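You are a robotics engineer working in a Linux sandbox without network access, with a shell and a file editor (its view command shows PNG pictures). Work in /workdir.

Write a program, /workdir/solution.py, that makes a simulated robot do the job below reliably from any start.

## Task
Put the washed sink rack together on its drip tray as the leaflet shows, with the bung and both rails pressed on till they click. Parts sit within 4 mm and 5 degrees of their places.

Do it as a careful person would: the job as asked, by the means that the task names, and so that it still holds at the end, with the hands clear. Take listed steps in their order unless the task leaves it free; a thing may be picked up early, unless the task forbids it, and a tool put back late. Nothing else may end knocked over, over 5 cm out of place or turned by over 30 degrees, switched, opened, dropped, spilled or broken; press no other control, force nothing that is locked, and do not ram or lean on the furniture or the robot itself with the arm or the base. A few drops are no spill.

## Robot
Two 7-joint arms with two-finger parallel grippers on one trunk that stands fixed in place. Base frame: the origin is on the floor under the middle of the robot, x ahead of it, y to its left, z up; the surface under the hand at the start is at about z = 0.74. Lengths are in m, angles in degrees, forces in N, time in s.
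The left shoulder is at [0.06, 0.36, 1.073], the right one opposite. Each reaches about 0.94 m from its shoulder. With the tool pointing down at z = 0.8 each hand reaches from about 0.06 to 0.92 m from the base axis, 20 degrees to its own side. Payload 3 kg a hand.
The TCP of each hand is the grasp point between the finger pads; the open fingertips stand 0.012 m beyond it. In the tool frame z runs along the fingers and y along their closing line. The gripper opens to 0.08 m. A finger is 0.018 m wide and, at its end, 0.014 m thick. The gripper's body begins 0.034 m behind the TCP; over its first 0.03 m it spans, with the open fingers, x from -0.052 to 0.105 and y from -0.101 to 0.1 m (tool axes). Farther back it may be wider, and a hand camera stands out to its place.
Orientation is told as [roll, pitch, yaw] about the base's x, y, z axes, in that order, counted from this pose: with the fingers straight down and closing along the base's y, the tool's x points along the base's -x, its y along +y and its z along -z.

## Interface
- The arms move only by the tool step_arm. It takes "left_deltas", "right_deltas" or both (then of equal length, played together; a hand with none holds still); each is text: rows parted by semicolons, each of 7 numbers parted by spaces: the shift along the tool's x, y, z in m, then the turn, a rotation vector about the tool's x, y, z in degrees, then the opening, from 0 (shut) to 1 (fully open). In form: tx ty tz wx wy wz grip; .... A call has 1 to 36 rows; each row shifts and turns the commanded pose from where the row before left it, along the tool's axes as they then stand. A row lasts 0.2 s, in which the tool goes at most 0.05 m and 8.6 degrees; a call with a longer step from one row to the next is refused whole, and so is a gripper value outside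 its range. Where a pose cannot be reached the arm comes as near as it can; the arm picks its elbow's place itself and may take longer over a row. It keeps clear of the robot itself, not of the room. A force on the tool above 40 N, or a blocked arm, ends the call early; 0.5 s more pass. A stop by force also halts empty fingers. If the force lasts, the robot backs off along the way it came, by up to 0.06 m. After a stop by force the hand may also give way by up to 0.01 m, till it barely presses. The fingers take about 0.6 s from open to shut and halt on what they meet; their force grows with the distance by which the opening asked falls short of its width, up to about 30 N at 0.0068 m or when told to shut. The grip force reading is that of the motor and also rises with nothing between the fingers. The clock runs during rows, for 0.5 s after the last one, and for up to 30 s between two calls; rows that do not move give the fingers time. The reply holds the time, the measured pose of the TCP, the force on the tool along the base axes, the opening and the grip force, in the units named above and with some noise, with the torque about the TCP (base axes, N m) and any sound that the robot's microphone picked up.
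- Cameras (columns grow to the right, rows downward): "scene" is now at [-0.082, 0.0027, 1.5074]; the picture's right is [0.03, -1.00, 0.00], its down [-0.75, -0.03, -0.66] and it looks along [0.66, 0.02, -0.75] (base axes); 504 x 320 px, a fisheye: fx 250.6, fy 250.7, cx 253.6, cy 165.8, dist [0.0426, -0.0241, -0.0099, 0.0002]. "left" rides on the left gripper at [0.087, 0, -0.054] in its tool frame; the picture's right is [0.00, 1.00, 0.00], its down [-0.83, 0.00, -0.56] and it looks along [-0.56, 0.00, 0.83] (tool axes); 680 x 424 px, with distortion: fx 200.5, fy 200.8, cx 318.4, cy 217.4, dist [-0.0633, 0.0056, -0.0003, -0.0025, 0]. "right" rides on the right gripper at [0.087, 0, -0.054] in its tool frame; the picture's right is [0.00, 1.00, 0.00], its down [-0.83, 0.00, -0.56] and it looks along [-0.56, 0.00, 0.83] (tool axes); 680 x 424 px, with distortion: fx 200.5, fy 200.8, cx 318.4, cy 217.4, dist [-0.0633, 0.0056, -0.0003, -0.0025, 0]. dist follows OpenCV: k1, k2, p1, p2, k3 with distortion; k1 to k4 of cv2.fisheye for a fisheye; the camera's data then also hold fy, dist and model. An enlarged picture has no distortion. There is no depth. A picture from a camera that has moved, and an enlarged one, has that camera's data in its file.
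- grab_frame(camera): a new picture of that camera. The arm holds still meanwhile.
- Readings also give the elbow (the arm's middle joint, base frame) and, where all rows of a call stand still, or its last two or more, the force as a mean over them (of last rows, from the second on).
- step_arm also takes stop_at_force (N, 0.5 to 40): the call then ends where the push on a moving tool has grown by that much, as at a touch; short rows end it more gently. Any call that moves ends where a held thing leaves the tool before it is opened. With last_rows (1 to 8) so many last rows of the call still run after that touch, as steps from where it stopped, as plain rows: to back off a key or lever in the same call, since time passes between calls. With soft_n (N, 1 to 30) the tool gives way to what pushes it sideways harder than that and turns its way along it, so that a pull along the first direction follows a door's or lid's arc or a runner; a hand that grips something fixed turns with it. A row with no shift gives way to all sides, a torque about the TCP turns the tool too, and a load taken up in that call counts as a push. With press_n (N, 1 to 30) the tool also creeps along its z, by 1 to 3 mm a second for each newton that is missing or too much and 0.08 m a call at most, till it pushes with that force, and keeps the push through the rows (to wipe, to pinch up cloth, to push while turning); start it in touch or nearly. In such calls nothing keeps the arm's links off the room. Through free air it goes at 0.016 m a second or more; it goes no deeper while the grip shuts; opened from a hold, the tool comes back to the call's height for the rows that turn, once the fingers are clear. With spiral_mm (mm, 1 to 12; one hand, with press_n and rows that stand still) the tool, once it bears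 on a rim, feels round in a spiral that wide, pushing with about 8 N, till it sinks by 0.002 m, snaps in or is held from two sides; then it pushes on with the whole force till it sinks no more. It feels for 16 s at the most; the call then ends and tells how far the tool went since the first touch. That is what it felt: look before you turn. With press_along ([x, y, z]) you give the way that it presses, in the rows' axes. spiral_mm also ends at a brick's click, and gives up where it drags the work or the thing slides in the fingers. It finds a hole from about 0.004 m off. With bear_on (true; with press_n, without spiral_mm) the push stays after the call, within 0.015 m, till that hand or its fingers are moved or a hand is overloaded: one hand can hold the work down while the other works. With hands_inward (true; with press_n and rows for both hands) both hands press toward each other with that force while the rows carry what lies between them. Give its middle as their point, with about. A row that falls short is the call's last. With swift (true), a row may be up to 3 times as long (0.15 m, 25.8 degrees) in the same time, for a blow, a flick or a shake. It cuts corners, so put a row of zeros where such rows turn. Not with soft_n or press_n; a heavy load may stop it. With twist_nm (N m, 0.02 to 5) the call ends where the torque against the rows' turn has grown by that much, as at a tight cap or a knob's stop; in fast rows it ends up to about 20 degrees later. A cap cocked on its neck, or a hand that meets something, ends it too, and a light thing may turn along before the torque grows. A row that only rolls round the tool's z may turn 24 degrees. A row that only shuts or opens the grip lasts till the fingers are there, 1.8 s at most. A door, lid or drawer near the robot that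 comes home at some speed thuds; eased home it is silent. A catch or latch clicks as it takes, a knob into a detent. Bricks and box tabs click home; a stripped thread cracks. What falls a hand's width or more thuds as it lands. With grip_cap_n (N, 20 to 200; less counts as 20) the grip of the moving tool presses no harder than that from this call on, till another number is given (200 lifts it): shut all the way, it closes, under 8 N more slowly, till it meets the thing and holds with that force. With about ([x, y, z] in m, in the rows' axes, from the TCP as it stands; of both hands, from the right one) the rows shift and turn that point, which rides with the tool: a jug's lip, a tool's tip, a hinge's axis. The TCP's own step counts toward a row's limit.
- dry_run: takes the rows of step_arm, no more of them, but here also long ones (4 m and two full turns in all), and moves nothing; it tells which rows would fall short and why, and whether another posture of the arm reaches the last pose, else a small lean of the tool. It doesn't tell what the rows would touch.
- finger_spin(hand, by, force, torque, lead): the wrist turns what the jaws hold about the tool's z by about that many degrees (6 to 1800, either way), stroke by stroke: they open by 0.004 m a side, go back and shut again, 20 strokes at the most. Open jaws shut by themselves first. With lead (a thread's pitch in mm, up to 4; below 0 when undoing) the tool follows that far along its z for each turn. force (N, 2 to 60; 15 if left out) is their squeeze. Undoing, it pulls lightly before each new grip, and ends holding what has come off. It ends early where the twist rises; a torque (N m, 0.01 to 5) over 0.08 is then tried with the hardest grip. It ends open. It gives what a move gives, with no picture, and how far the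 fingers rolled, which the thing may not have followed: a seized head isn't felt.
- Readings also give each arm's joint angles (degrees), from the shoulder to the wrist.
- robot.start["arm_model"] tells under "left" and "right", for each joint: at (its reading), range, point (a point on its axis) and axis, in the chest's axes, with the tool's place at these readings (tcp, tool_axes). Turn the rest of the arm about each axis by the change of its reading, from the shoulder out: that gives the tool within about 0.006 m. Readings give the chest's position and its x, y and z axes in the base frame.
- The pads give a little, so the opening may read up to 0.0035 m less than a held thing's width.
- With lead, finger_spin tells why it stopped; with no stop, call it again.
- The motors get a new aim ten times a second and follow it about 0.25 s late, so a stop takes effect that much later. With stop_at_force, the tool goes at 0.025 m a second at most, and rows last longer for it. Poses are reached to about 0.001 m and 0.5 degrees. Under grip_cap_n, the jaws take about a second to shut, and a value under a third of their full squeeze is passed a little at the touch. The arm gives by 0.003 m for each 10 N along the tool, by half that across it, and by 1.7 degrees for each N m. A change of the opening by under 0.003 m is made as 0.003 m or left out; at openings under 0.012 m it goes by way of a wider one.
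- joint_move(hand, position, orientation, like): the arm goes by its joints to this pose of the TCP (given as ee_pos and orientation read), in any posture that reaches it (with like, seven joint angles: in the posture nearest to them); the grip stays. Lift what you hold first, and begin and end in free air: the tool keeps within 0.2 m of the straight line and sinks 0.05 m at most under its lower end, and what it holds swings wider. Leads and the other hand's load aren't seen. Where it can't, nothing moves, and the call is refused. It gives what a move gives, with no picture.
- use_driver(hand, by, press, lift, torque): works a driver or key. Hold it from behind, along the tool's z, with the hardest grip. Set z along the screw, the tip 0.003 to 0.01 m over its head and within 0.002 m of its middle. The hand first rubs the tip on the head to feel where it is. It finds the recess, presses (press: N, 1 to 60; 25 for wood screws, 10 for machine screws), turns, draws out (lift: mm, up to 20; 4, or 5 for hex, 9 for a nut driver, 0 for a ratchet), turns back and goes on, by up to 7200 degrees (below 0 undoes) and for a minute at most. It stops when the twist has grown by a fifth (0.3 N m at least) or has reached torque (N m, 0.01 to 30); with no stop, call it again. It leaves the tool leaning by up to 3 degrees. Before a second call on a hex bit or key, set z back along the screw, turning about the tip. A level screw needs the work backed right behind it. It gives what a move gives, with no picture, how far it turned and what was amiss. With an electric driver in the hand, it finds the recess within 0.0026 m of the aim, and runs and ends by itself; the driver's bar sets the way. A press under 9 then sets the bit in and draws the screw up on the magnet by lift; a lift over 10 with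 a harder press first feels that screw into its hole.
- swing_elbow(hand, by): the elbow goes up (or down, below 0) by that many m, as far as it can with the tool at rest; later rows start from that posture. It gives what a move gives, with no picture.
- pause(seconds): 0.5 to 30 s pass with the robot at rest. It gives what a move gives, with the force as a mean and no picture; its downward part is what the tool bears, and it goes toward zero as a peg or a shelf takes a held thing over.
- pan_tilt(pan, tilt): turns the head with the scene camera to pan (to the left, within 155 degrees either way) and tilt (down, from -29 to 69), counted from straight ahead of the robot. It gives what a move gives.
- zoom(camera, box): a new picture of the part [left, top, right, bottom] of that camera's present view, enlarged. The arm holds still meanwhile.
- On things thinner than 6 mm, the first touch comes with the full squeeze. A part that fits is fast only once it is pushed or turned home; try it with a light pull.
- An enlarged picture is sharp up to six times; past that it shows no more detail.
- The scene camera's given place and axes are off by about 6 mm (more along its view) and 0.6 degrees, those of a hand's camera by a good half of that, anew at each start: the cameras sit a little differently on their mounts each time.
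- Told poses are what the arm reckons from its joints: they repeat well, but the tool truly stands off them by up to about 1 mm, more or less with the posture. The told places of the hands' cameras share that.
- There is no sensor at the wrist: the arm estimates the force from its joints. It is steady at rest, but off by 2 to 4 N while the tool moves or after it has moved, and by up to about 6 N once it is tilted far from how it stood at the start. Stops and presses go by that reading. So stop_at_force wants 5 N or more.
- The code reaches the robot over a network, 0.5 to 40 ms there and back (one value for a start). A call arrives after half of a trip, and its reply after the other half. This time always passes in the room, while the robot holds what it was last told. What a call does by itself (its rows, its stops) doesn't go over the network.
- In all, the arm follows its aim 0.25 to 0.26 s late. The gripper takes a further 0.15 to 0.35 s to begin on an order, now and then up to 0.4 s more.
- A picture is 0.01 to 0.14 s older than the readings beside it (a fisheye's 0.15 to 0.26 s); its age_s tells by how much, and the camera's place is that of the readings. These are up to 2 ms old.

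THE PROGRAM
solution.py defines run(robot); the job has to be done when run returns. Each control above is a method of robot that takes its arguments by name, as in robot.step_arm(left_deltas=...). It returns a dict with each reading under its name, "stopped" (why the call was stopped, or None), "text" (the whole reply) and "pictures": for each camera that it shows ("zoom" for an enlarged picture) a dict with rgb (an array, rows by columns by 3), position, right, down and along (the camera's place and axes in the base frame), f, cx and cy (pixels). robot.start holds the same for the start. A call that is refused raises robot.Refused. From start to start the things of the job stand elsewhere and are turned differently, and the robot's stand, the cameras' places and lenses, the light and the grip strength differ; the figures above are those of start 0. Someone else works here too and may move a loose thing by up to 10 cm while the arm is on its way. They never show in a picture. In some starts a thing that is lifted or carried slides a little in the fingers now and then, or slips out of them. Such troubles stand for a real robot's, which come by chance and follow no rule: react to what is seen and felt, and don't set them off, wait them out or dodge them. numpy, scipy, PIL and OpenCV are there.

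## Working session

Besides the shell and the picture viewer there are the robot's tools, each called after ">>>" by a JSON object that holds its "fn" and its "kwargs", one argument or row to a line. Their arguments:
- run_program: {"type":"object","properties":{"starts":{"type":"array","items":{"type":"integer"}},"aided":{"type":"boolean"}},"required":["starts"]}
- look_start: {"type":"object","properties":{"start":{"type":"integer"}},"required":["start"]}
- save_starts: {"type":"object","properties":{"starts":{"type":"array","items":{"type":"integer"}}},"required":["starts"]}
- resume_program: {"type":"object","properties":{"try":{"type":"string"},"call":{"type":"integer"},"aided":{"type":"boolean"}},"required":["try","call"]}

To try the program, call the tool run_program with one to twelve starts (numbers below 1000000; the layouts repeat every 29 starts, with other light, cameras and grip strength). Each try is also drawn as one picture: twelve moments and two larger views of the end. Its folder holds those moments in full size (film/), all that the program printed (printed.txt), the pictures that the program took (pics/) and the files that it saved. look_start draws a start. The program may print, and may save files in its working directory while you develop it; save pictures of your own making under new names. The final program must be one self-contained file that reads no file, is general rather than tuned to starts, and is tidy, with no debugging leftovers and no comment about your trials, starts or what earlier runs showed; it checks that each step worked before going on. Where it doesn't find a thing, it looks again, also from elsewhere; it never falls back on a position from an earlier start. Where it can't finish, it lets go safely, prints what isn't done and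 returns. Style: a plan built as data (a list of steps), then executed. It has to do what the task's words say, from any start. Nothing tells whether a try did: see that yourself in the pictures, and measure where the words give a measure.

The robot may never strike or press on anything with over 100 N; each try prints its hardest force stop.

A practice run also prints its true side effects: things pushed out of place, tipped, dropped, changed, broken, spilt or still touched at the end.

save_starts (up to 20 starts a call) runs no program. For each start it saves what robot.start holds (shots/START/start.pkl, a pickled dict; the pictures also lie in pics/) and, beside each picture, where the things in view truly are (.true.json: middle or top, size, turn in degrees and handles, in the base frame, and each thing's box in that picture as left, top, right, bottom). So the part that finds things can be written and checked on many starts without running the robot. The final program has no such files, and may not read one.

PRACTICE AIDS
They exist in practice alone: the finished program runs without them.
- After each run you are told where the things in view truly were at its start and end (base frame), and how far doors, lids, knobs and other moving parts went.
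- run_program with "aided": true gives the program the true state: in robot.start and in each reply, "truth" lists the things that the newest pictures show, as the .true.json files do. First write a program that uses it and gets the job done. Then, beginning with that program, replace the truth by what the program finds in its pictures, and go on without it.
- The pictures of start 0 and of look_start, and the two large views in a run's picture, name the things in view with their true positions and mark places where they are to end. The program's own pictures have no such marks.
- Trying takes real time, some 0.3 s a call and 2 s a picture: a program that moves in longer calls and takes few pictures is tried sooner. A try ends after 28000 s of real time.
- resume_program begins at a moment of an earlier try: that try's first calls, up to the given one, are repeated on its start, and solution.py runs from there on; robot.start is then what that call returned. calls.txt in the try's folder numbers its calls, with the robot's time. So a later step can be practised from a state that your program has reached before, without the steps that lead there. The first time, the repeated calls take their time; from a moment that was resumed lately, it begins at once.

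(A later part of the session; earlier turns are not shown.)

```bash
cd /workdir; cat src/a_poses.py src/b_shapes.py
```

```text
"""Puts the sink rack together on its drip tray, in the leaflet's order.

Every part has a small solid model. The hand cameras find the parts by colour and
locate them by fitting the models' edges; a part is located once more in the fingers,
together with its seat, just before it goes in. Lengths are in mm, angles in degrees,
and a pose is a 4x4 matrix in the robot's base frame.
"""
import functools
import itertools
import re
from dataclasses import dataclass

import cv2
import numpy as np
from scipy.optimize import least_squares
from scipy.spatial.transform import Rotation

# ---------------------------------------------------------------------------- poses

X, Y, Z = np.eye(3)
NONE = np.zeros(3)
inv = np.linalg.inv
norm = np.linalg.norm


def twist(six):
    """The pose with this shift and rotation vector."""
    pose = np.eye(4)
    pose[:3, :3] = cv2.Rodrigues(np.radians(np.asarray(six[3:], float)))[0]
    pose[:3, 3] = six[:3]
    return pose


def untwist(pose):
    return np.r_[pose[:3, 3], Rotation.from_matrix(pose[:3, :3]).as_rotvec(degrees=True)]


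def shift(x=0.0, y=0.0, z=0.0):
    return twist([x, y, z, 0, 0, 0])


def spin(axis, degrees, about=NONE):
    return shift(*about) @ twist([0, 0, 0, *(axis * degrees)]) @ shift(*np.negative(about))


def moved(pose, points):
    points = np.asarray(points, float)
    return cv2.transform(points.reshape(1, -1, 3), pose[:3]).reshape(points.shape) if points.size else points


def moved_by_each(poses, points):
    return points @ poses[:, :3, :3].transpose(0, 2, 1) + poses[:, None, :3, 3]


def dot(vectors, others):
    return np.einsum("...i,...i->...", vectors, others)


def unit(vectors):
    return vectors / np.maximum(np.sqrt(dot(vectors, vectors)), 1e-9)[..., None]


def heading(pose):
    return np.degrees(np.arctan2(pose[1, 0], pose[0, 0]))


def upright_at(pose):
    return shift(*pose[:3, 3]) @ spin(Z, heading(pose))


def spread_out(points, count):
    """Indices of `count` points that lie far from each other."""
    chosen, gap = [], norm(points - points.mean(0), axis=1)
    for _ in range(min(count, len(points))):
        chosen.append(gap.argmax())
        to_new = norm(points - points[chosen[-1]], axis=1)
        gap = to_new if len(chosen) == 1 else np.minimum(gap, to_new)
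    return np.array(chosen)


def box_corners(box, grow=0):
    """A box is a row of its low corner and its high corner."""
    return np.array(list(itertools.product(*zip(box[:3] - grow, box[3:] + grow))))


def box_gaps(points, boxes):
    """Signed distance from each point to each box."""
    over = np.maximum(boxes[:, :3] - points[:, None], points[:, None] - boxes[:, 3:])
    return norm(np.maximum(over, 0), axis=2) + np.minimum(over.max(2), 0)


def behind_boxes(points, eye, boxes, pose, grow):
    """Which points the boxes, grown a little and placed at `pose`, hide from `eye`."""
    local = moved(inv(pose), points)
    ray = moved(inv(pose), eye) - local
    ray[np.abs(ray) < 1e-6] = 1e-6
    low = (boxes[:, :3] - grow - local[:, None]) / ray[:, None]
    high = (boxes[:, 3:] + grow - local[:, None]) / ray[:, None]
    enter, leave = np.minimum(low, high).max(2), np.maximum(low, high).min(2)
    return ((enter < leave) & (leave > 0) & (enter < 1)).any(1)


DOWN = spin(Y, 180)
HALF_TURN = spin(Z, 180)

# --------------------------------------------------------------------------- shapes
# A shape's origin is the middle of its foot (a rod's: of its axis), x runs along it.

TABLE = 740.0
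TRAY_FLOOR, POCKET_TOP = 4.0, 15.6
LEFT_POCKET, RIGHT_POCKET = (0, 150), (0, -80)
HOLDER_POCKET, DRAIN = (45, -137), (-60, -137)
END_HEIGHT, NOTCH_PITCH, NOTCH_DEPTH, NOTCH_BACK = 50.0, 26.0, 11.0, 6.5
RAIL_HEIGHT, ROD_HALF, ROD_RADIUS, ROD_CHAMFER = 14.0, 121.0, 5.0, 1.0
REST_PITCH, BLOCK_PITCH = 32.0, 40.0


class Shape:
    """Edges that a camera can see, probes that show its colour, boxes that take up room, marks that fix its pose."""

    def __init__(self, colour, spacing=3.0, bright_top=False):
        self.colour, self.spacing, self.bright_top = colour, spacing, bright_top
        self.rows, self.boxes, self.probes, self.marks = [], [], [], []

    def line(self, start, end, face, other_face, radius=0.0):
        """An edge between two faces, given by their normals."""
        start, way = np.array(start, float), np.subtract(end, start)
        count = max(2, int(norm(way) / self.spacing))
        for share in (np.arange(count) + 1) / (count + 1):
            self.rows.append(np.r_[start + share * way, unit(way), face, other_face, radius])

    def tube(self, start, end, radius):
        """The two outlines of a cylinder."""
        for side in (1, -1):
            self.line(start, end, NONE, NONE, side * radius)

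    def ring(self, centre, radius, cap, outward, axis=Z, count=24):
        """A round edge; `cap` and `outward` give the signs of its two faces' normals."""
        for angle in np.arange(count) * 2 * np.pi / count:
            spoke = np.cos(angle) * Y + np.sin(angle) * np.cross(axis, Y)
            self.rows.append(np.r_[centre + radius * spoke, np.cross(axis, spoke),
                                   cap * axis, outward * spoke, 0])

    def frame(self, centre, half_x, half_y, cap, outward, corner=0.0):
        """A level rectangle of edges."""
        for side in (1, -1):
            for along, across, length, width in ((X, Y, half_x, half_y), (Y, X, half_y, half_x)):
                middle, arm = centre + side * width * across, (length - corner) * along
                self.line(middle - arm, middle + arm, cap * Z, outward * side * across)

    def posts(self, half_x, half_y, top):
        for i, j in itertools.product((1, -1), repeat=2):
            self.line((i * half_x, j * half_y, 0), (i * half_x, j * half_y, top), i * X, j * Y)

    def box(self, xs, ys, zs):
        self.boxes.append([min(xs), min(ys), min(zs), max(xs), max(ys), max(zs)])

    def block(self, half_x, half_y, top):
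        self.frame(top * Z, half_x, half_y, 1, 1)
        self.frame(NONE, half_x, half_y, -1, 1)
        self.posts(half_x, half_y, top)
        self.box((-half_x, half_x), (-half_y, half_y), (0, top))

    def pocket(self, centre, half_x, half_y, wall, top, corner=1.0):
        """Four walls round an opening."""
        x, y = centre
        self.frame(np.r_[x, y, top], half_x, half_y, 1, -1, corner)
        self.frame(np.r_[x, y, top], half_x + wall, half_y + wall, 1, 1, corner)
        for side in (1, -1):
            self.box((x + side * half_x, x + side * (half_x + wall)), (y - half_y, y + half_y), (0, top))
            self.box((x - half_x, x + half_x), (y + side * half_y, y + side * (half_y + wall)), (0, top))

    def finish(self):
        rows, self.boxes = np.array(self.rows), np.array(self.boxes, float)
        self.points, self.tangents, self.radii = rows[:, :3], rows[:, 3:6], rows[:, 12]
        self.faces = rows[:, 6:12].reshape(-1, 2, 3)
        clouds = []
        for box in self.boxes:
            axes = [np.linspace(a, b, 2 + int((b - a) / (5 if b - a < 260 else 10)))
                    for a, b in zip(box[:3], box[3:])]
            clouds.append(np.stack(np.meshgrid(*axes), -1).reshape(-1, 3))
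        cloud = np.concatenate(clouds)
        self.cloud = cloud[box_gaps(cloud, self.boxes).min(1) > -0.01]
        self.low, self.high = self.cloud.min(0), self.cloud.max(0)
        self.middle = (self.low + self.high) / 2
        self.corners = box_corners(np.r_[self.low, self.high])
        inner = self.cloud - np.clip((self.cloud - self.middle) * 0.3, -3, 3)
        self.probes = np.array(self.probes) if self.probes else inner[spread_out(inner, 28)]
        self.marks = np.array(self.marks) if self.marks else self.probes[:4]
        self.radius = norm(self.high - self.middle)
        return self


def tray_shape():
    shape = Shape("white", 5, bright_top=True)
    shape.pocket((0, 0), 108, 171, 4, 17.7, corner=14)
    shape.box((-108, 108), (-171, 171), (0, TRAY_FLOOR))
    shape.spacing = 4
    shape.pocket(LEFT_POCKET, 98.65, 12.6, 3.8, POCKET_TOP)
    shape.pocket(RIGHT_POCKET, 98.65, 12.6, 3.8, POCKET_TOP)
    shape.pocket(HOLDER_POCKET, 35.6, 25.6, 2.85, POCKET_TOP)
    shape.ring(np.r_[DRAIN, POCKET_TOP], 14, 1, 1)
    shape.ring(np.r_[DRAIN, POCKET_TOP], 9.4, 1, -1)
    shape.box(np.add(DRAIN[0], (-10, 10)), np.add(DRAIN[1], (-10, 10)), (0, POCKET_TOP))
    return shape


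def end_shape():
    """Its notches are open toward +y."""
    shape, top, floor = Shape("blue"), END_HEIGHT - 0.3, END_HEIGHT - NOTCH_DEPTH
    length, side, back = 97.9, 11.9, -NOTCH_BACK
    shape.frame(NONE, length, side, -1, 1)
    shape.posts(length, side, top)
    shape.line((-length, -side, top), (length, -side, top), Z, -Y)
    shape.box((-length, length), (-side, side), (0, floor))
    shape.box((-length, length), (-side, back), (floor, top))
    cuts = [-length, *(i * NOTCH_PITCH + half for i in range(-3, 4) for half in (-5.5, 5.5)), length]
    for a, b in zip(cuts[::2], cuts[1::2]):
        shape.line((a, side, top), (b, side, top), Z, Y)
        shape.box((a, b), (-side, side), (floor, top))
    for a, b in zip(cuts[1::2], cuts[2::2]):
        shape.line((a, back, top), (b, back, top), Z, Y)
        shape.line((a, side, floor), (b, side, floor), Z, Y)
        for x, face in ((a, X), (b, -X)):
            shape.line((x, back, top), (x, side, top), Z, face)
            shape.line((x, side, floor), (x, side, top), Y, face)
    for way in (1, -1):
        shape.line((way * length, -side, top), (way * length, side, top), Z, way * X)
        shape.tube((way * 91, 0, top), (way * 91, 0, top + 8), 3.35)
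        shape.ring(np.r_[way * 91, 0, top], 3.35, 0, 1, count=12)
        shape.box((way * 88.6, way * 93.4), (-2.4, 2.4), (top, top + 10))
    return shape


def rail_shape():
    shape = Shape("blue")
    shape.block(100, 12.03, RAIL_HEIGHT)
    for x, radius in ((91, 3.7), (-91, 3.7), (39, 3.33), (-39, 3.33)):
        shape.ring(np.r_[x, 0, RAIL_HEIGHT], radius, 1, 0, count=20)
    return shape


def holder_shape():
    shape = Shape("blue")
    shape.pocket((0, 0), 32, 22, 3, 89.2, corner=5)
    shape.frame(NONE, 35, 25, -1, 1, corner=5)
    shape.box((-32, 32), (-22, 22), (0, 3))
    for i, j in itertools.product((1, -1), repeat=2):
        shape.tube((i * 30, j * 20, 2), (i * 30, j * 20, 86), 5)
    return shape


def divider_shape():
    shape = Shape("white")
    shape.block(31, 1.6, 104.5)
    shape.block(1.6, 21.1, 85)
    # Its foot is mostly in shadow.
    shape.probes = [(x, 0, z) for z in (102, 55, 88, 72) for x in (-28, 28, -17, 17)] + [(0, 0, 94), (0, 0, 102)]
    shape.probes += [(0, y, 84) for y in (-19, -10, 10, 19)]
    return shape


def bung_shape():
    shape = Shape("red", 1.5)
    shape.ring(25 * Z, 11, 1, 0, count=32)
    shape.ring(22.8 * Z, 13, 1, 1, count=32)
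    shape.ring(8.7 * Z, 13, -1, 1, count=32)
    shape.ring(0.5 * Z, 8.7, -1, 1)
    shape.tube(8.7 * Z, 22.8 * Z, 13)
    shape.tube(1 * Z, 8 * Z, 8.85)
    for half_x, half_y in ((12, 5), (9.2, 9.2), (5, 12)):
        shape.box((-half_x, half_x), (-half_y, half_y), (8.7, 24.5))
    shape.box((-6, 6), (-6, 6), (0, 8.7))
    shape.marks = [NONE, 25 * Z]
    return shape


def hoop_shape():
    shape = Shape("steel", 2)
    shape.tube((-29, 0, 65), (29, 0, 65), 2.97)
    shape.box((-35, 35), (-2.1, 2.1), (62.9, 67.1))
    for way in (1, -1):
        shape.tube((way * 39, 0, 1), (way * 39, 0, 55), 2.97)
        shape.ring(np.r_[way * 39, 0, 0.3], 2.9, -1, 1)
        shape.box((way * 36.9, way * 41.1), (-2.1, 2.1), (0, 61))
    return shape


def rod_shape():
    shape = Shape("steel")
    shape.tube(-ROD_HALF * X, ROD_HALF * X, ROD_RADIUS)
    for way in (1, -1):
        shape.ring(way * (ROD_HALF - ROD_CHAMFER) * X, ROD_RADIUS, way, 1, axis=X, count=32)
    for half_y, half_z in ((4.6, 1.9), (1.9, 4.6)):
        shape.box((-ROD_HALF, ROD_HALF), (-half_y, half_y), (-half_z, half_z))
    shape.marks = [-ROD_HALF * X, ROD_HALF * X]
    return shape


def block_shape():
    """The wooden block that the hoops stand in."""
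    shape = Shape("wood")
    shape.block(55, 35, 15.5)
    return shape


def rest_shape():
    """The notched wooden rest that the rods lie on."""
    shape = Shape("wood", 4)
    cuts = [-124, *(i * REST_PITCH + half for i in range(-3, 4) for half in (-5.4, 5.4)), 124]
    for y in (80, -80):
        shape.frame(y * Y, 124, 10, 0, 1)
        shape.box((-124, 124), (y - 10, y + 10), (0, 14))
        for a, b in zip(cuts[::2], cuts[1::2]):
            shape.frame(np.r_[(a + b) / 2, y, 18.7], (b - a) / 2, 10, 1, 1)
            shape.box((a, b), (y - 10, y + 10), (14, 18.7))
            shape.probes += [((a + b) / 2, y + aside, 18.7) for aside in (-5, 5)]
    shape.box((-10, 10), (-70, 70), (0, 5.5))
    return shape


def leaflet_shape():
    shape = Shape("white", 6)
    shape.line((0, -210, 0), (0, 210, 0), -X, NONE)
    for y in (210, -210):
        shape.line((0, y, 0), (0, y, 200), -X, NONE)
    shape.box((0, 2), (-210, 210), (0, 290))
    shape.probes = [(0, y, z) for y in range(-200, 201, 25) for z in (5, 30)]
    return shape


SHAPES = {make.__name__.removesuffix("_shape"): make().finish() for make in (
    tray_shape, end_shape, rail_shape, holder_shape, divider_shape, bung_shape,
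    hoop_shape, rod_shape, block_shape, rest_shape, leaflet_shape)}

HAND_BODY = np.array([
    [-20, -100, -48, 20, 100, -35], [-30, -102, -112, 30, 102, -48], [-62, -62, -280, 62, 62, -112],
    [-55, -18, -88, -28, 18, -46], [72, -14, -88, 110, 14, -50], [25, -6, -105, 75, 6, -66]], float)


def finger_boxes(opening):
    """The room that the fingers take up, in the tool's frame."""
    boxes = []
    for half_x, inner, outer, low, high in ((9, 0, 14.3, -9, 11), (11, 4, 20, -17, -9), (12.5, 8, 25.5, -35, -17)):
        boxes.append([-half_x, opening / 2 + inner, low, half_x, opening / 2 + outer, high])
        boxes.append([-half_x, -opening / 2 - outer, low, half_x, -opening / 2 - inner, high])
    return np.array(boxes)


@dataclass(eq=False)
class Thing:
    kind: str
    pose: np.ndarray

    @property
    def shape(self):
        return SHAPES[self.kind]

    @property
    def middle(self):
        return moved(self.pose, self.shape.middle)

    @property
    def corners(self):
        return moved(self.pose, self.shape.corners)

    @property
    def cloud(self):
        return moved(self.pose, self.shape.cloud)

    @property
    def tipped(self):
        return bool(self.pose[2, 2] < 0.85)

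    @property
    def extent(self):
        """What a picture of the thing should show; a rod may have slid along its axis."""
        return moved(self.pose, self.shape.corners * (1.2 if self.kind == "rod" else 1, 1, 1))
```

```bash
cd /workdir; cat src/c_seeing.py
```

```text
# --------------------------------------------------------------------------- seeing

CELL = 2.0


class Picture:
    """An undistorted picture of a hand's camera."""

    def __init__(self, shot, arm):
        self.rgb = cv2.GaussianBlur(shot["rgb"].astype(np.float32), (0, 0), 0.9)
        self.told_focus, self.centre = shot["f"], np.array([shot["cx"], shot["cy"]])
        self.size = np.array(self.rgb.shape[1::-1])
        self.arm, self.hand = arm, np.r_[HAND_BODY[:1], finger_boxes(arm.opening)]
        self.tool = camera_pose(shot) @ inv(arm.told_mount)
        self.tool[:3, 3] = arm.pose[:3, 3]
        self.maps, self.heeded = {}, 1

    @property
    def camera(self):
        return self.tool @ self.arm.mount

    @property
    def focus(self):
        return self.told_focus * self.arm.zoom

    def pixels(self, points):
        local = moved(inv(self.camera), points)
        scale = self.focus / np.maximum(local[..., 2], 1.0)
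        return np.stack([self.centre[i] + local[..., i] * scale for i in (0, 1)], -1)

    def inside(self, pixels, margin=0):
        x, y = pixels[..., 0], pixels[..., 1]
        return (x >= margin) & (y >= margin) & (x <= self.size[0] - 1 - margin) & (y <= self.size[1] - 1 - margin)

    def lookup(self, image, pixels, outside, *channel):
        column, row = (np.clip(pixels[..., i] + 0.5, 0, self.size[i] - 1).astype(int) for i in (0, 1))
        return np.where(self.inside(pixels), image[(row, column, *channel)], outside)

    def plan(self, image, corner, cells, outside):
        """The image as it lies on a level grid of CELL-sized cells that begins at `corner`."""
        grid = np.c_[CELL * X, CELL * Y, corner - self.camera[:3, 3]]
        lens = np.array([[self.focus, 0, self.centre[0]], [0, self.focus, self.centre[1]], [0, 0, 1]])
        return cv2.warpPerspective(image, lens @ self.camera[:3, :3].T @ grid, cells,
                                   flags=cv2.INTER_NEAREST | cv2.WARP_INVERSE_MAP, borderValue=outside)

    def sample(self, pixels):
        return cv2.remap(self.rgb, pixels.astype(np.float32), None, cv2.INTER_CUBIC, borderMode=cv2.BORDER_REPLICATE)

    def behind_hand(self, points):
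        return behind_boxes(points, self.camera[:3, 3], self.hand, self.tool, 2.5)

    def mask(self, boxes, pose):
        """The pixels that these boxes cover."""
        mask = np.zeros(self.rgb.shape[:2], np.uint8)
        for box in boxes:
            outline = np.clip(self.pixels(moved(pose, box_corners(box, 2))), -3e4, 3e4).astype(np.int32)
            cv2.fillConvexPoly(mask, cv2.convexHull(outline), 1)
        return mask > 0

    def tint(self, colour):
        """How well each pixel fits a colour, judged against the table's; undecided on the hand."""
        if colour not in self.maps:
            logs = np.log((self.rgb + 6) / (self.arm.table_colour + 6))
            red, blue, light = logs[..., 0] - logs[..., 1], logs[..., 2] - logs[..., 1], logs[..., 1]
            cold = blue - red
            margins = {"blue": [(cold - 0.5) / 0.06],
                       "red": [(red - 0.35) / 0.06],
                       "wood": [(-cold - 0.1) / 0.04, (0.3 - red) / 0.05, (light + 0.1) / 0.1],
                       "white": [(cold - 0.15) / 0.04, (0.55 - cold) / 0.05, (light - 0.15) / 0.1],
                       "steel": [(cold - 0.15) / 0.05, (0.55 - cold) / 0.05]}[colour]
            fits = 0.5 + 0.5 * np.tanh(np.min(margins, axis=0))
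            self.maps[colour] = np.where(self.mask(self.hand, self.tool), 0.45, fits).astype(np.float32)
        return self.maps[colour]

    def unexplained(self, colour, known):
        """The tint, undecided where a known thing accounts for it or may hide it."""
        tint = self.tint(colour).copy()
        for thing in known:
            covered = self.mask(thing.shape.boxes, thing.pose)
            tint[covered] = 0.45 if thing.shape.colour == colour else np.maximum(tint[covered], 0.45)
        return tint

    def edge_map(self, blur):
        """Nearness to an edge, for eight directions of it."""
        if blur not in self.maps:
            slope_x, slope_y = (cv2.Sobel(self.rgb, -1, *order) / 8 for order in ((1, 0), (0, 1)))
            whole, layers = np.sqrt((slope_x ** 2 + slope_y ** 2).sum(2)), []
            disc = cv2.getStructuringElement(cv2.MORPH_ELLIPSE, (2 * blur - 1,) * 2)
            for angle in np.arange(8) * np.pi / 8:
                slope = norm(slope_y * np.cos(angle) - slope_x * np.sin(angle), axis=2)
                strength = (slope / (whole + 1e-3)) ** 6 * slope ** 2 / (slope ** 2 + (4 * np.median(whole)) ** 2)
                layers.append(cv2.GaussianBlur(cv2.dilate(strength * self.heeded, disc), (0, 0), blur / 2))
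            self.maps[blur] = np.dstack(layers).astype(np.float16)
        return self.maps[blur]

    def ignore_edges_of(self, things):
        """From now on the edge maps leave out these things' edges, and the leaflet's print."""
        self.maps, self.heeded = {}, np.ones(self.rgb.shape[:2], np.uint8)
        width = int(2.5 * self.focus / (self.camera[2, 3] - TABLE)) + 2
        for thing in things:
            points, along, _ = model_edges(thing, self, things)
            dashes = self.pixels(points[:, None] + along[:, None] * [[-3], [3]])
            cv2.polylines(self.heeded, dashes.astype(np.int32), False, 0, width)
            if thing.kind == "leaflet":
                self.heeded[self.mask(thing.shape.boxes, thing.pose)] = 0


def model_edges(thing, picture, others):
    """The thing's edge points that the picture should show, and the ways along and across each."""
    shape, eye, turn = thing.shape, picture.camera[:3, 3], thing.pose[:3, :3]
    points, along = moved(thing.pose, shape.points), shape.tangents @ turn.T
    across = np.cross(along, points - eye)
    apart = np.maximum(norm(across, axis=1), 2 * np.abs(shape.radii) + 1e-6)
    across = unit(across)
    points = points + across * (shape.radii / np.sqrt(1 - (shape.radii / apart) ** 2))[:, None]
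    if shape.bright_top:
        across *= -np.sign(dot(shape.faces[:, 1] @ turn.T, across))[:, None]
    sight = unit(eye - points)
    facing = dot(shape.faces @ turn.T, sight[:, None]).max(1) > 0.1
    seen = (facing | (shape.radii != 0)) & picture.inside(picture.pixels(points), 5)
    seen &= np.abs(dot(along, sight)) < 0.96
    seen[seen] = ~picture.behind_hand(points[seen])
    for other in [thing] + [other for other in others if other is not thing]:
        if seen.any():
            grow = -0.3 if other is thing else 0.7
            bounds = np.r_[other.shape.low, other.shape.high][None]
            near = seen.copy()
            near[seen] = behind_boxes(points[seen], eye, bounds, other.pose, 1)
            seen[near] = ~behind_boxes(points[near], eye, other.shape.boxes, other.pose, grow)
    return points[seen], along[seen], across[seen]


def edge_offers(picture, points, along, across, reach, rising):
    """For each point the strongest edges within `reach` across it: offsets, weights, mm per pixel.

    With `rising`, only edges count at which the picture gets brighter along `across`.
    """
    pixels = picture.pixels(points)
    tangent = unit(picture.pixels(points + 0.1 * along) - pixels)
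    normal = tangent[:, ::-1] * (1, -1)
    scale = dot(picture.pixels(points + 0.1 * across) - pixels, normal) / 0.1
    normal, scale = normal * np.sign(scale)[:, None], np.abs(scale)
    span = np.minimum(reach * scale + 2, 90)
    steps = int(np.clip(2 * span.max(), 8, 70))
    ticks = np.arange(-steps, steps + 1) * (span / steps)[:, None]
    lines = pixels[:, None] + ticks[..., None] * normal[:, None]
    profile = np.mean([picture.sample(lines + aside * tangent[:, None]) for aside in range(-2, 3)], axis=0)
    tick = (span / steps)[:, None]
    change = profile[:, 2:] - profile[:, :-2]
    slope = np.sqrt(dot(change, change)) / (2 * tick)
    before, peak, after = slope[:, :-2], slope[:, 1:-1], slope[:, 2:]
    where = ticks[:, 2:-2] + tick * (before - after) / (2 * np.minimum(before - 2 * peak + after, -1e-6))
    floor = np.clip(3 * np.quantile(slope, 0.25), 1.2, 3.0)
    weight = np.where((peak > before) & (peak >= after), peak ** 2 / (peak ** 2 + (1.3 * floor) ** 2), 0)
    weight *= (peak > floor) * (0.7 + 0.3 * peak / peak.max(1, keepdims=True).clip(1e-6))
    if rising:
        weight *= dot(change[:, 1:-1], np.ones(3)) > 0
    best = np.argsort(-weight, axis=1)[:, :8]
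    return np.take_along_axis(where, best, 1) / scale[:, None], np.take_along_axis(weight, best, 1), 1 / scale


@dataclass
class Fit:
    """A move, and the share and the number of the model's edge points that the pictures bear out."""
    move: np.ndarray
    support: float = 0.0
    count: int = 0


def best_shift(slopes, offsets, weights, spread, reach):
    """Searches all over `spread` for the move that puts the most points on edges."""
    random = np.random.default_rng(0)
    some = random.permutation(len(slopes))[:400]
    slopes, offsets, weights = (values[some].astype(np.float32) for values in (slopes, offsets, weights))
    misses = -0.5 * (np.linspace(-reach, reach, 121, dtype=np.float32) - offsets[..., None]) ** 2
    rows, to_cells = 121 * np.arange(len(some), dtype=np.int32), slopes.T.copy() * np.float32(60 / reach)
    travel = np.sqrt((slopes ** 2).mean(0)) + 1e-9
    moves = random.uniform(-2.2, 2.2, (4000, 6)) * spread
    moves[0] = 0
    for blur in np.geomspace(max(reach / 7, 0.5), 0.3, 5):
        table = (weights[..., None] * np.exp(misses / np.float32(blur ** 2))).max(1)
        table[:, [0, -1]] = 0
        cells = np.clip(np.einsum("ij,jk->ik", moves.astype(np.float32), to_cells) + 60.5, 0, 120).astype(np.int32)
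        scores = table.take(cells + rows).mean(1) - 0.004 * ((moves / spread) ** 2).sum(1)
        best = moves[np.argsort(-scores)[:60]]
        noise = random.normal(size=(1440, 6)) * np.minimum(0.5 * blur / travel, 0.5 * spread)
        moves = np.r_[best, np.repeat(best, 24, axis=0) + noise]
    return best[0]


def fit(group, pictures, spread, others=(), about=None):
    """The move that lays the edges of a group of things on those in the pictures.

    `spread` tells how far off the group may be: three shifts and three turns in the frame `about`.
    """
    about = upright_at(group[0].pose) if about is None else about
    spread = np.maximum(spread, 1e-3)
    radius = max(norm(thing.corners - about[:3, 3], axis=1).max() for thing in group)
    wide = np.clip(2.5 * np.hypot(spread[:3].max(), np.radians(spread[3:].max()) * radius), 2, 16)
    move, rest = np.zeros(6), [other for other in others if other not in group]
    for stage, reach in enumerate((wide, 2.0, 1.2)):
        trial = [Thing(thing.kind, about @ twist(move) @ inv(about) @ thing.pose) for thing in group]
        parts = []
        for picture, thing in itertools.product(pictures, trial):
            points, along, across = model_edges(thing, picture, trial + rest)
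            if len(points):
                way = across @ about[:3, :3]
                slopes = np.c_[way, np.radians(np.cross(moved(inv(about), points) - move[:3], way))]
                parts.append((slopes, *edge_offers(picture, points, along, across, reach, thing.shape.bright_top)))
        if sum(len(part[0]) for part in parts) < 12:
            return Fit(np.eye(4))
        slopes, offsets, weights, pixel = map(np.concatenate, zip(*parts))
        if stage == 0:
            move = best_shift(slopes, offsets, weights, spread, reach)
            continue
        step = np.zeros(6)
        for blur in (0.6, 0.5, 0.4, 0.3) if stage == 1 else (0.35, 0.3, 0.25, 0.25):
            blur = np.hypot(blur, 0.45 * pixel)
            near = weights * np.exp(-0.5 * ((offsets - (slopes @ step)[:, None]) / blur[:, None]) ** 2)
            total = near.sum(1) + 1e-9
            trusted = slopes.T * total / (total + 0.25) / (1.0 + (2 * pixel) ** 2)
            pull = trusted @ ((near * offsets).sum(1) / total)
            step = np.linalg.solve(trusted @ slopes + np.diag(spread ** -2.0), pull - move / spread ** 2)
        move = move + step
    return Fit(about @ twist(move) @ inv(about), np.minimum(total, 1).mean(), len(total))


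def best_fit(group, pictures, tries, others, about=None, margin=0.04):
    """Fits from several starts, each a move and a spread; a later one has to be better by `margin`."""
    best, rest = None, [other for other in others if other not in group]
    for lead, spread in tries:
        found = fit([Thing(thing.kind, lead @ thing.pose) for thing in group], pictures, spread, rest, about)
        if not best or (found.support > best.support + margin and found.count > 0.7 * best.count):
            best = Fit(found.move @ lead, found.support, found.count)
    return best


def near_and_far(*spread):
    return [(np.eye(4), times * np.array(spread)) for times in (1, 3)]


def rod_slide(rod, picture):
    """The move along its axis that lays the rod's nearer end on the first edge across it, or None."""
    eye = moved(inv(rod.pose), picture.camera[:3, 3])
    way, ticks = np.sign(eye[0]), np.arange(-25, 25, 0.2)
    angles = np.arctan2(eye[2], eye[1]) + np.radians(np.linspace(-45, 45, 9))
    arc = np.c_[np.full(9, way * (ROD_HALF - ROD_CHAMFER)), ROD_RADIUS * np.cos(angles), ROD_RADIUS * np.sin(angles)]
    colours = picture.sample(picture.pixels(moved(rod.pose, arc + way * ticks[:, None, None] * X)))
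    slope = np.median(norm(colours[4:] - colours[:-4], axis=2), axis=1)
    peaks = np.flatnonzero((slope[:-1] > max(slope.max() / 4, 11)) & (slope[:-1] >= slope[1:]))
    return shift(*way * ticks[peaks[0] + 2] * rod.pose[:3, 0]) if len(peaks) else None


def locate(part, picture, tries, others, about=None, margin=0.04):
    """Fits one part in a close picture."""
    found = best_fit([part], [picture], tries, others, about, margin)
    if part.kind != "rod":
        return found
    slide = rod_slide(Thing("rod", found.move @ part.pose), picture)
    note("  slide", None if slide is None else slide[:3, 3])  #dev
    return Fit(found.move) if slide is None else Fit(slide @ found.move, found.support, found.count)


def colour_share(thing, pictures, others=()):
    """How much of the thing's place shows its colour, where nothing else is in the way."""
    shares = []
    for picture in pictures:
        points = moved(thing.pose, thing.shape.probes)
        seen = picture.inside(picture.pixels(points)) & ~picture.behind_hand(points)
        for other in others:
            if other is not thing:
                seen &= ~behind_boxes(points, picture.camera[:3, 3], other.shape.boxes, other.pose, 0)
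        shares.extend(picture.lookup(picture.tint(thing.shape.colour), picture.pixels(points[seen]), 0))
    return np.mean(shares) if len(shares) else 0.0


def poses_by_colour(shape, pictures, area, stance, turns, known):
    """The poses in `area` (x range, y range) where the pictures show the shape's colour, with their scores."""
    size, (low, high) = 2 * shape.radius, np.transpose(area)
    corner, cells = low - size, tuple(int(count) for count in (high - low + 2 * size) / CELL + 2)
    axes = [np.arange(*limits, 4.0 if size < 400 else 6.0) for limits in area]
    places = np.stack(np.meshgrid(*axes, [0.0]), -1).reshape(-1, 3)
    core = moved(stance, shape.probes[norm(shape.probes - np.mean(shape.probes, 0), axis=1).argmin()])
    views = [(picture, picture.unexplained(shape.colour, known)) for picture in pictures]
    hits = np.array([picture.lookup(cv2.dilate(tint, np.ones((5, 5))), picture.pixels(places + core[2] * Z), 0.45)
                     for picture, tint in views])
    places, hits = places[hits.max(0) > 0.6], hits.mean(0)[hits.max(0) > 0.6]

    @functools.cache
    def tint_plan(height):
        votes = np.array([picture.plan(tint - 0.45, np.r_[corner, height], cells, 0) for picture, tint in views])
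        return 0.45 + votes.sum(0) / (np.count_nonzero(votes, axis=0) + 1).astype(np.float32)

    def tint_at(spots):
        first, steps = (np.round(values[:, :2] / CELL).astype(int) @ (1, cells[0])
                        for values in (places - (*corner, 0), np.array(spots)))
        return np.mean([tint_plan(2 * round(spot[2] / 2)).take(first + step) for spot, step in zip(spots, steps)], 0)

    # A small thing has other colours round it.
    circle = [spin(Z, turn)[:3, 0] * 0.7 * size + TABLE * Z for turn in range(0, 360, 45)]
    around = tint_at(circle) / 2 * (size < 300)
    order = np.argsort(around - hits)[:2500]
    places, around = places[order], around[order]
    poses = np.array([spin(Z, turn) @ shift(-core[0], -core[1]) @ stance for turn in turns])
    colour = np.array([tint_at(moved(pose, shape.probes)) for pose in poses]) - around
    turn_of, place_of = np.unravel_index(np.argsort(-colour.ravel())[:2000], colour.shape)
    poses = poses[turn_of]
    poses[:, :3, 3] += places[place_of]
    return poses, colour[turn_of, place_of]


def edge_scores(shape, poses, pictures):
    """For each pose, how near the shape's edges come to those in the pictures; what they don't show counts as 0.3."""
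    some = spread_out(shape.points, 90)
    rotate = poses[:, :3, :3].transpose(0, 2, 1)
    points, along = moved_by_each(poses, shape.points[some]), shape.tangents[some] @ rotate
    faces, gain = [shape.faces[some, i] @ rotate for i in (0, 1)], np.zeros(len(poses))
    for picture in pictures:
        shown = picture.inside(picture.pixels(points[:, :12])).any(1)
        if shown.any():
            sight = picture.camera[:3, 3] - points[shown]
            facing = np.maximum(*(dot(face[shown], sight) for face in faces)) >= 0
            outline = points[shown] - unit(np.cross(along[shown], sight)) * shape.radii[some, None]
            pixels = picture.pixels(outline)
            way = picture.pixels(outline + along[shown]) - pixels
            direction = np.round(np.arctan2(way[..., 1], way[..., 0]) * 8 / np.pi).astype(int) % 8
            blur = int(np.clip(2.2 * picture.focus / np.median(norm(sight[:, :12], axis=2)), 2, 8))
            nearness = picture.lookup(picture.edge_map(blur), pixels, 0.3, direction)
            gain[shown] += (facing * (nearness - 0.3)).sum(1) / facing.sum(1).clip(1)
    return gain / len(pictures)


def distinct(shape, poses, count, apart):
    """The first few poses that differ from each other."""
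    marks, left, chosen = moved_by_each(poses, shape.marks), np.ones(len(poses), bool), []
    while left.any() and len(chosen) < count:
        chosen.append(left.argmax())
        left &= norm(marks - marks[chosen[-1]], axis=2).max(1) > apart
    return poses[chosen]


def likely_poses(kind, pictures, area, stance, turns, count, known=()):
    """A few distinct poses that fit the kind's colour and edges best."""
    shape = SHAPES[kind]
    poses, colour = poses_by_colour(shape, pictures, area, stance, turns, known)
    if not len(poses):
        return []
    return list(distinct(shape, poses[np.argsort(-colour - edge_scores(shape, poses, pictures))], count, 12))


def ground_under(things, spot):
    """A function that gives the height of the table and the things on it, for points round `spot`."""
    corner, heights = spot[:2] - 500, np.full((1000, 1000), TABLE, np.float32)
    boxes = [moved(thing.pose, box_corners(box))
             for thing in things if thing.kind != "leaflet" for box in thing.shape.boxes]
    for corners in sorted(boxes, key=lambda corners: corners[:, 2].max()):
        outline = np.round(corners[:, :2] - corner).astype(np.int32)
        cv2.fillConvexPoly(heights, cv2.convexHull(outline), corners[:, 2].max())
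    return lambda points: cv2.remap(heights, (points[..., :2] - corner).astype(np.float32), None,
                                    cv2.INTER_NEAREST, borderMode=cv2.BORDER_REPLICATE)


def settle(shape, turns, places, ground, tip):
    """The shape's poses at rest with its middle over `places`: it tips downhill, at first by `tip` at a time."""
    some, poses = spread_out(shape.points, 80), np.tile(np.eye(4), (len(turns), 1, 1))
    for angle in [*np.geomspace(tip, 0.3, int(4 * np.log(4 * tip))), 0]:
        points = (shape.points[some] - shape.middle) @ turns.transpose(0, 2, 1)
        heights = ground(points + places[:, None]) - points[..., 2] + np.abs(shape.radii[some])
        contacts = points[np.arange(len(points)), heights.argmax(1)]
        turns = Rotation.from_rotvec(angle * unit(np.cross(contacts, Z)), degrees=True).as_matrix() @ turns
    poses[:, :3, :3], poses[:, :3, 3] = turns, np.c_[places[:, :2], heights.max(1)] - turns @ shape.middle
    return poses


def fallen_poses(shape, pictures, spot, scatters, known):
    """The likeliest of many resting poses round `spot`, and their scores; good ones are varied again and again."""
    random, ground, count = np.random.default_rng(), ground_under(known, spot), 2500
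    tints = [picture.unexplained(shape.colour, known) for picture in pictures]
    for picture in pictures:
        picture.ignore_edges_of(known)

    def scores(poses):
        probes = moved_by_each(poses, shape.probes)
        colours = [picture.lookup(tint, picture.pixels(probes), 0.45) for picture, tint in zip(pictures, tints)]
        return np.mean(colours, axis=(0, 2)) / 2 + edge_scores(shape, poses, pictures)

    def ranked(batches):
        return np.concatenate(batches)[np.argsort(-np.concatenate([scores(batch) for batch in batches]))]

    poses = ranked([settle(shape, Rotation.random(count, random).as_matrix(),
                           random.normal(spot, scatter, (count, 3)), ground, 20) for scatter in scatters])
    for noise in (4, 2.5, 1.5, 0.7):
        best = distinct(shape, poses, 50, 2 * noise)
        poses = best[random.integers(len(best), size=count)]
        slides = random.normal(0, noise * shape.radius / 50, (count, 1)) * poses[:, :3, 0]
        places = random.normal(poses[:, :3] @ np.r_[shape.middle, 1] + slides, noise)
        turns = Rotation.from_rotvec(random.normal(0, noise / shape.radius, (count, 3))).as_matrix()
        poses = ranked([best, settle(shape, turns @ poses[:, :3, :3], places, ground, 3)])
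    best = distinct(shape, poses, 6, 5)
    return best, scores(best)


def table_colour(pictures):
    grid = np.stack(np.meshgrid(np.arange(520, 900, 6), np.arange(-550, 700, 6), [TABLE]), -1).reshape(-1, 3)
    samples = []
    for picture in pictures:
        pixels = picture.pixels(grid)
        column, row = pixels[picture.inside(pixels)].astype(int).T
        samples.extend(picture.rgb[row, column])
    samples = np.array(samples)
    warmth = np.log((samples[:, 0] + 6) / (samples[:, 2] + 6))
    return np.median(samples[warmth > np.quantile(warmth, 0.6)], axis=0)


def calibrate(arm, tray, pictures):
    """Corrects the camera's mount and focus and the tray's pose; gives how far the worst view was off before."""
    sightings, worst = [], 0.0
    for picture in pictures:
        found = fit([tray], [picture], np.array([3, 3, 3, 0.5, 0.5, 0.7]))
        if found.count > 150 and found.support > 0.35:
            pose = found.move @ tray.pose
            points, along, across = model_edges(Thing("tray", pose), picture, ())
            worst = max(worst, norm(moved(inv(found.move), points) - points, axis=1).mean())
            offsets, weights, pixel = edge_offers(picture, points, along, across, 1.2, rising=True)
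            weights *= np.exp(-0.5 * (offsets / 0.5) ** 2)
            offset = offsets[np.arange(len(points)), weights.argmax(1)]
            sightings.append((picture.tool, moved(inv(pose), points), across @ pose[:3, :3],
                              moved(inv(picture.camera), points + offset[:, None] * across),
                              weights.max(1) / np.hypot(0.5, pixel)))
    if len(sightings) < 2:
        return np.inf

    def tray_pose(values):
        return tray.pose @ twist([*values[7:9], 0, 0, 0, values[9]])

    def misses(values):
        result = [values[:7] / (3, 3, 3, 0.5, 0.5, 0.5, 0.005)]
        for tool, points, across, seen, weight in sightings:
            camera = inv(tray_pose(values)) @ tool @ arm.mount @ twist(values[:6])
            rays = moved(camera, seen * (1, 1, 1 + values[6]))
            result.append(dot(rays - points, across) * weight)
        return np.concatenate(result)

    values = least_squares(misses, np.zeros(10), loss="soft_l1", x_scale="jac").x
    arm.mount, arm.zoom = arm.mount @ twist(values[:6]), arm.zoom * (1 + values[6])
    tray.pose = tray_pose(values)
    return worst
```

```bash
cd /workdir; cat src/d_arms.py src/e_planning.py
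```

```text
# ----------------------------------------------------------------------------- arms

class Trouble(Exception):
    """Something went wrong that another try may mend."""


def tool_pose(place, yaw, lean=NONE):
    """Fingers down and turned by `yaw`, then leant by a rotation vector."""
    return twist([*place, *lean]) @ spin(Z, yaw) @ DOWN


def camera_pose(shot):
    pose = np.eye(4)
    pose[:3] = np.array([shot["right"], shot["down"], shot["along"], np.multiply(shot["position"], 1000)]).T
    return twist(untwist(pose))


class Arm:
    """One arm, with its gripper and camera."""

    def __init__(self, robot, side):
        self.robot, self.side, self.sign = robot, side, 1 if side == "left" else -1
        self.shoulder = np.array([60, 360 * self.sign, 1073])
        self.read(robot.start)
        self.aim, self.grip = self.pose, 80.0
        self.lens = robot.start["pictures"][side]
        self.mount = self.told_mount = inv(self.pose) @ camera_pose(self.lens)
        self.zoom, self.table_colour, self.clicks = 1.0, None, 0

    def read(self, reply):
        reading = {key.partition("_")[2]: value for key, value in reply.items() if key.startswith(self.side)}
        self.pose = shift(*np.multiply(reading["ee_pos"], 1000))
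        self.pose[:3, :3] = Rotation.from_euler("xyz", reading["orientation"], degrees=True).as_matrix()
        self.pose = self.pose @ DOWN
        self.opening = reading["opening"] * 1000
        self.force = np.array(reading.get("mean force", reading["force"]))

    def posture(self, pose):
        """The pose's place, yaw and lean; the yaw is counted as the wrist can reach it."""
        lean = unit(np.cross(-Z, pose[:3, 2])) * np.degrees(np.arccos(np.clip(-pose[2, 2], -1, 1)))
        yaw = heading(twist([0, 0, 0, *-lean]) @ pose @ DOWN)
        middle = self.easy_yaw(pose)
        return np.r_[pose[:3, 3], middle + (yaw - middle + 180) % 360 - 180, lean]

    def easy_yaw(self, pose):
        way = pose[:3, 3] - self.shoulder
        return np.degrees(np.arctan2(way[1], way[0])) - 45 * self.sign

    def reach_to_spare(self, pose):
        """How much farther the arm could stretch, or the wrist turn."""
        way = pose[:3, 3] - 207 * pose[:3, 2] - self.shoulder
        along = way @ pose[:3, 2]
        stretch = np.hypot(along, norm(way - along * pose[:3, 2]) - 88)
        return min(717 - stretch, 150 - abs(self.posture(pose)[3] - self.easy_yaw(pose)))

    def line(self, start, end, pace=30.0):
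        """Poses from `start` to `end`, at most `pace` apart, that begin and end gently."""
        a, b = self.posture(start), self.posture(end)
        count = max(norm((b - a)[:3]) / pace, norm((b - a)[3:]) / min(7.0, pace / 2), 1e-3)
        steps = np.ones(int(np.ceil(count)))
        if len(steps) > 1:
            steps = np.r_[0.3, steps, 0.3]
        postures = a + np.outer(np.cumsum(steps) / steps.sum(), b - a)
        return [tool_pose(row[:3], row[3], row[4:]) for row in postures]

    def follow(self, poses, **options):
        """Steps through the poses; gives the last reply."""
        for first in range(0, len(poses), 36):
            chain = [self.aim, *poses[first:first + 36]]
            steps = [untwist(inv(a) @ b) for a, b in zip(chain, chain[1:])]
            rows = [" ".join(f"{value:.6f}" for value in (*step[:3] / 1000, *step[3:], self.grip / 80)) for step in steps]
            reply = self.robot.step_arm(**{self.side + "_deltas": ";".join(rows)}, **options)
            self.read(reply)
            self.aim = chain[-1]
            with open("track.txt", "a") as o: o.write(f"{_calls[0]} {self.side} {(self.aim - chain[0])[:3, 3]} {(self.pose - self.aim)[:3, 3]} {untwist(self.pose @ inv(self.aim))[3:]} {self.opening:.1f} {self.force} {options} {bool(reply['stopped'])}\n")  #dev
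            self.clicks += bool(re.search(r"heard:.*(snap|click)", reply["text"]))
            if reply["stopped"]:
                self.aim = self.pose
                row = re.search(r"stopped in row (\d+).*on the row's line", reply["text"])
                if row:
                    start, step = chain[int(row[1]) - 1], steps[int(row[1]) - 1]
                    share = untwist(inv(start) @ self.pose)[:3] @ step[:3] / max(step[:3] @ step[:3], 1e-6)
                    self.aim = start @ twist(step * min(share, 1))
                break
        return reply

    @property
    def miss(self):
        """How far the tool is from its aim; a turn counts by what it does to a part's end."""
        six = untwist(inv(self.pose) @ self.aim)
        return max(norm(six[:3]), 1.6 * norm(six[3:]))

    def go(self, *targets, pace=30.0):
        """Moves through free air, by way of all the targets."""
        poses = [self.aim]
        for target in targets:
            poses += self.line(poses[-1], target, pace)
        self.glide(poses[1:])
        self.trim(2.0)

    def glide(self, poses):
        reply = self.follow(poses + poses[-1:] * 2)
        if reply["stopped"]:
            raise Trouble(f"the {self.side} arm was stopped: {reply['stopped']}")

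    def trim(self, within):
        """Makes up for what the arm falls short of its aim, unless something is in the way."""
        for _ in range(2):
            if self.miss > within and norm(self.force) < 8:
                target, self.aim = self.aim, self.pose
                self.glide(self.line(self.aim, target))
        if self.miss > 2.5:
            raise Trouble(f"the {self.side} arm does not get where it should")

    def feel(self, target, force, pace):
        """Moves toward the target until something pushes back with this force; tells whether it did."""
        return bool(self.follow(self.line(self.aim, target, pace), stop_at_force=force)["stopped"])

    def feel_round(self):
        """Presses down lightly and feels round in a spiral until the load sinks."""
        self.follow([self.aim] * 2, press_n=10, spiral_mm=5, press_along=[float(value) for value in -self.aim[2, :3]])
        self.aim = self.pose

        self.grip = float(np.clip(opening, 0, 80))
        self.follow([self.aim] * 3)

    def look(self, points=None):
        """An enlarged picture that shows these points, or else a wide one."""
        box = [95, 20, 545, 300]
        if points is not None:
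            local = moved(inv(self.pose @ self.mount), points)
            flat = np.clip(local[:, :2] / np.maximum(local[:, 2:], 5), -1.3, 1.3)
            square = (flat ** 2).sum(1, keepdims=True)
            flat *= 1 + self.lens["dist"][0] * square + self.lens["dist"][1] * square ** 2
            pixels = np.clip(flat * self.lens["f"] + (self.lens["cx"], self.lens["cy"]), 0, (680, 424))
            half = np.clip(((np.ptp(pixels, axis=0) + 20) / (680, 424)).max(), 1 / 6, 0.75) * np.array([340, 212])
            middle = np.clip((pixels.min(0) + pixels.max(0)) / 2, half, (680, 424) - half)
            box = [int(value) for value in (*middle - half, *middle + half)]
        shot = self.robot.zoom(camera=self.side, box=box)["pictures"]["zoom"]
        return Picture(shot, self)

    def view(self, target, distance, yaw, lean=0.0):
        """The tool's pose, leaning forward by `lean`, that has `target` amid a wide picture."""
        pose = spin(Z, yaw) @ spin(Y, -lean) @ DOWN
        middle = self.mount[:3, 3] + distance * unit(Z - 0.33 * X)
        return shift(*np.subtract(target, moved(pose, middle))) @ pose

    def over(self, spot, yaw):
        """The tool's pose, within reach, for a wide picture of the table round `spot`."""
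        pose = self.view((*spot[:2], TABLE), 270, yaw)
        inward = shift(*10 * unit((self.shoulder - spot) * (1, 1, 0)))
        for _ in range(25):
            if self.reach_to_spare(pose) < 10:
                pose = inward @ pose
        return pose

# ------------------------------------------------------------------------- planning

@dataclass
class Grip:
    """The tool's pose on a part: as it comes, and as it stands once the pads have lined the part up."""
    coming: np.ndarray
    holding: np.ndarray
    width: float
    play: float
    cost: float


def grips_round(spot, width, play, cost, yaws=(0, 180), pitches=(0,), rolls=(0,), depths=(0,), round_bar=False):
    """Grips with `spot` between the pads, `depth` nearer to the fingertips than the TCP."""
    for yaw, pitch, roll, depth in itertools.product(yaws, pitches, rolls, depths):
        upright = shift(*spot) @ spin(Z, yaw) @ spin(Y, pitch)
        coming, holding = (upright @ spin(X, angle) @ DOWN @ shift(z=-depth) for angle in (roll, roll * round_bar))
        effort = abs(pitch) / 15 + abs(roll) / (30 if round_bar else 4) + (depth - depths[0]) / 8
        yield Grip(coming, holding, width, play, cost + effort)


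def grips_on(kind):
    pitches = (0, 8, -8, 16, -16, 24, -24, 32, -32)
    if kind == "bung":
        yield from grips_round((0, 0, 18), 26, 4, 0, range(0, 360, 10), pitches[:5], (0, 6, -6), (4.5, 7))
    if kind == "end":
        for x in np.arange(-65, 66, 13):
            yield from grips_round((x, 0, 42), 24, 3, (x / 30) ** 2, pitches=pitches, rolls=(0, 4, -4),
                                   depths=(-6, 0, 3, 6))
    if kind == "rod":
        for x, yaw in itertools.product((30, 40), (0, 180)):
            yield from grips_round((x if yaw else -x, 0, 0), 10, 3.5, (x - 30) / 10, (yaw,), pitches[:3],
                                   range(-32, 33, 4), (0, 4, 6, 8), round_bar=True)
    if kind == "rail":
        for x, play in itertools.product(np.arange(-40, 41, 10), (4, 2.5)):
            yield from grips_round((x, 0, 7), 24, play, (x / 25) ** 2 + 4 - play, pitches=pitches[:5],
                                   rolls=(0, 4, -4, 8, -8), depths=(7, 9, 11))
    if kind == "hoop":
        for x in (0, 10, -10, 20, -20):
            yield from grips_round((x, 0, 65), 6, 5, (x / 15) ** 2, pitches=pitches, depths=(-4, 0, 3, 6))
    if kind == "holder":
        for x in (0, 10, -10, 20, -20):
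            yield from grips_round((x, 0, 83), 50, 5, (x / 15) ** 2, pitches=pitches, depths=(-6, 0, 4, 8))
        for x in (33.5, -33.5):
            yield from grips_round((x, 0, 83), 3, 6, 0.5, (90, 270), pitches, depths=(-3, 0, 4))
    if kind == "divider":
        for x in (0, 10, -10, 20, -20):
            yield from grips_round((x, 0, 100), 3, 6, (x / 15) ** 2, pitches=pitches, depths=(0, 3))


def steep_grips_on(kind):
    """Grips for a part that lies on its side: the hand tips over to stand it up."""
    pitches = [way * pitch for pitch in range(40, 91, 10) for way in (1, -1)]
    if kind == "bung":
        yield from grips_round((0, 0, 18), 26, 3, 0, range(0, 360, 10), (35, -35, 42, -42, 50, -50), depths=(6, 9, 12))
    if kind == "hoop":
        for x, z in itertools.product((39, -39), (45, 32)):
            yield from grips_round((x, 0, z), 6, 4, (45 - z) / 20, (90, 270), pitches, depths=(0, 5, 8, 9.5))
    if kind == "holder":
        for way, z in itertools.product((1, -1), (70, 55)):
            yield from grips_round((way * 24, 0, z), 50, 5, 0, pitches=pitches)
            yield from grips_round((0, way * 14, z), 70, 4, 0.5, (90, 270), pitches)


GRIPS, STEEP_GRIPS = ({kind: sorted(grips(kind), key=lambda grip: grip.cost) for kind in SHAPES}
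                      for grips in (grips_on, steep_grips_on))


def room_round(boxes, pose, things):
    """The least gap between each box at `pose` and the table or any of the things."""
    middles, halves = (boxes[:, :3] + boxes[:, 3:]) / 2, (boxes[:, 3:] - boxes[:, :3]) / 2
    gaps = moved(pose, middles)[:, 2] - halves @ np.abs(pose[2, :3]) - TABLE
    low, high, back = boxes[:, :3].min(0) - 20, boxes[:, 3:].max(0) + 20, inv(pose)
    for thing in things:
        corners = moved(back @ thing.pose, thing.shape.corners)
        if (corners.min(0) < high).all() and (corners.max(0) > low).all():
            points = moved(back @ thing.pose, thing.shape.cloud)
            points = points[((points > low) & (points < high)).all(1)]
            if len(points):
                gaps = np.minimum(gaps, box_gaps(points, boxes).min(0))
    return np.minimum(gaps, 20)


def hand_room(tool, opening, things, part):
    """The room that the hand has to spare; only its fingers may come near `part`."""
    body = room_round(HAND_BODY, tool, [*things, part]) - (2, 3, 10, 4, 4, 4)
    return min(body.min(), room_round(finger_boxes(opening), tool, things).min())


def stance_cost(arm, tool, opening, things, part, limit):
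    """What speaks against the hand standing there: too far a reach, too little room. Infinite from `limit` on."""
    if tool[2, 2] > 0.05:
        return np.inf
    cost = 0
    for rise in (0, 30):
        reach = arm.reach_to_spare(shift(z=rise) @ tool)
        cost = max(cost, 2 * np.exp(-reach / 8) if reach > 0 else np.inf)
        if cost >= limit:
            return np.inf
    for_reach = cost
    for back in (0, 20):
        room = hand_room(tool @ shift(z=-back), opening, things, part)
        cost = max(cost, for_reach + 8 * np.exp(-room / 1.5) if room > -1 else np.inf)
        if cost >= limit:
            return np.inf
    return cost


def best_grip(arm, part, seats, things, limit):
    """The cheapest way under `limit` to take the part and set it on one of the seats: cost, grip, seat."""
    best, things, tried = (limit, None, None), [thing for thing in things if thing is not part], {}

    def best_seat(grip):
        """Grips that hold the part alike are judged once."""
        key = grip.holding.tobytes()
        if key not in tried:
            tried[key] = best[0] - grip.cost, None
            for seat in sorted(seats, key=lambda seat: (seat @ grip.holding)[2, 2]):
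                tool = seat @ grip.holding
                cost = np.degrees(np.arccos(np.clip(-tool[2, 2], -1, 1))) / 40
                if cost < tried[key][0]:
                    cost += stance_cost(arm, tool, grip.width + 3, things, Thing(part.kind, seat), tried[key][0] - cost)
                    tried[key] = min(tried[key], (cost, seat), key=lambda entry: entry[0])
        return tried[key]

    for grip in GRIPS[part.kind] + STEEP_GRIPS[part.kind] * part.tipped:
        allowed = best[0] - grip.cost - tried.get(grip.holding.tobytes(), (0,))[0]
        if allowed > 0.02:
            cost = stance_cost(arm, part.pose @ grip.coming, grip.width + 2 * grip.play, things, part, allowed)
            if cost < allowed:
                setting, seat = best_seat(grip)
                if seat is not None and grip.cost + cost + setting < best[0]:
                    best = grip.cost + cost + setting, grip, seat
    return best
```

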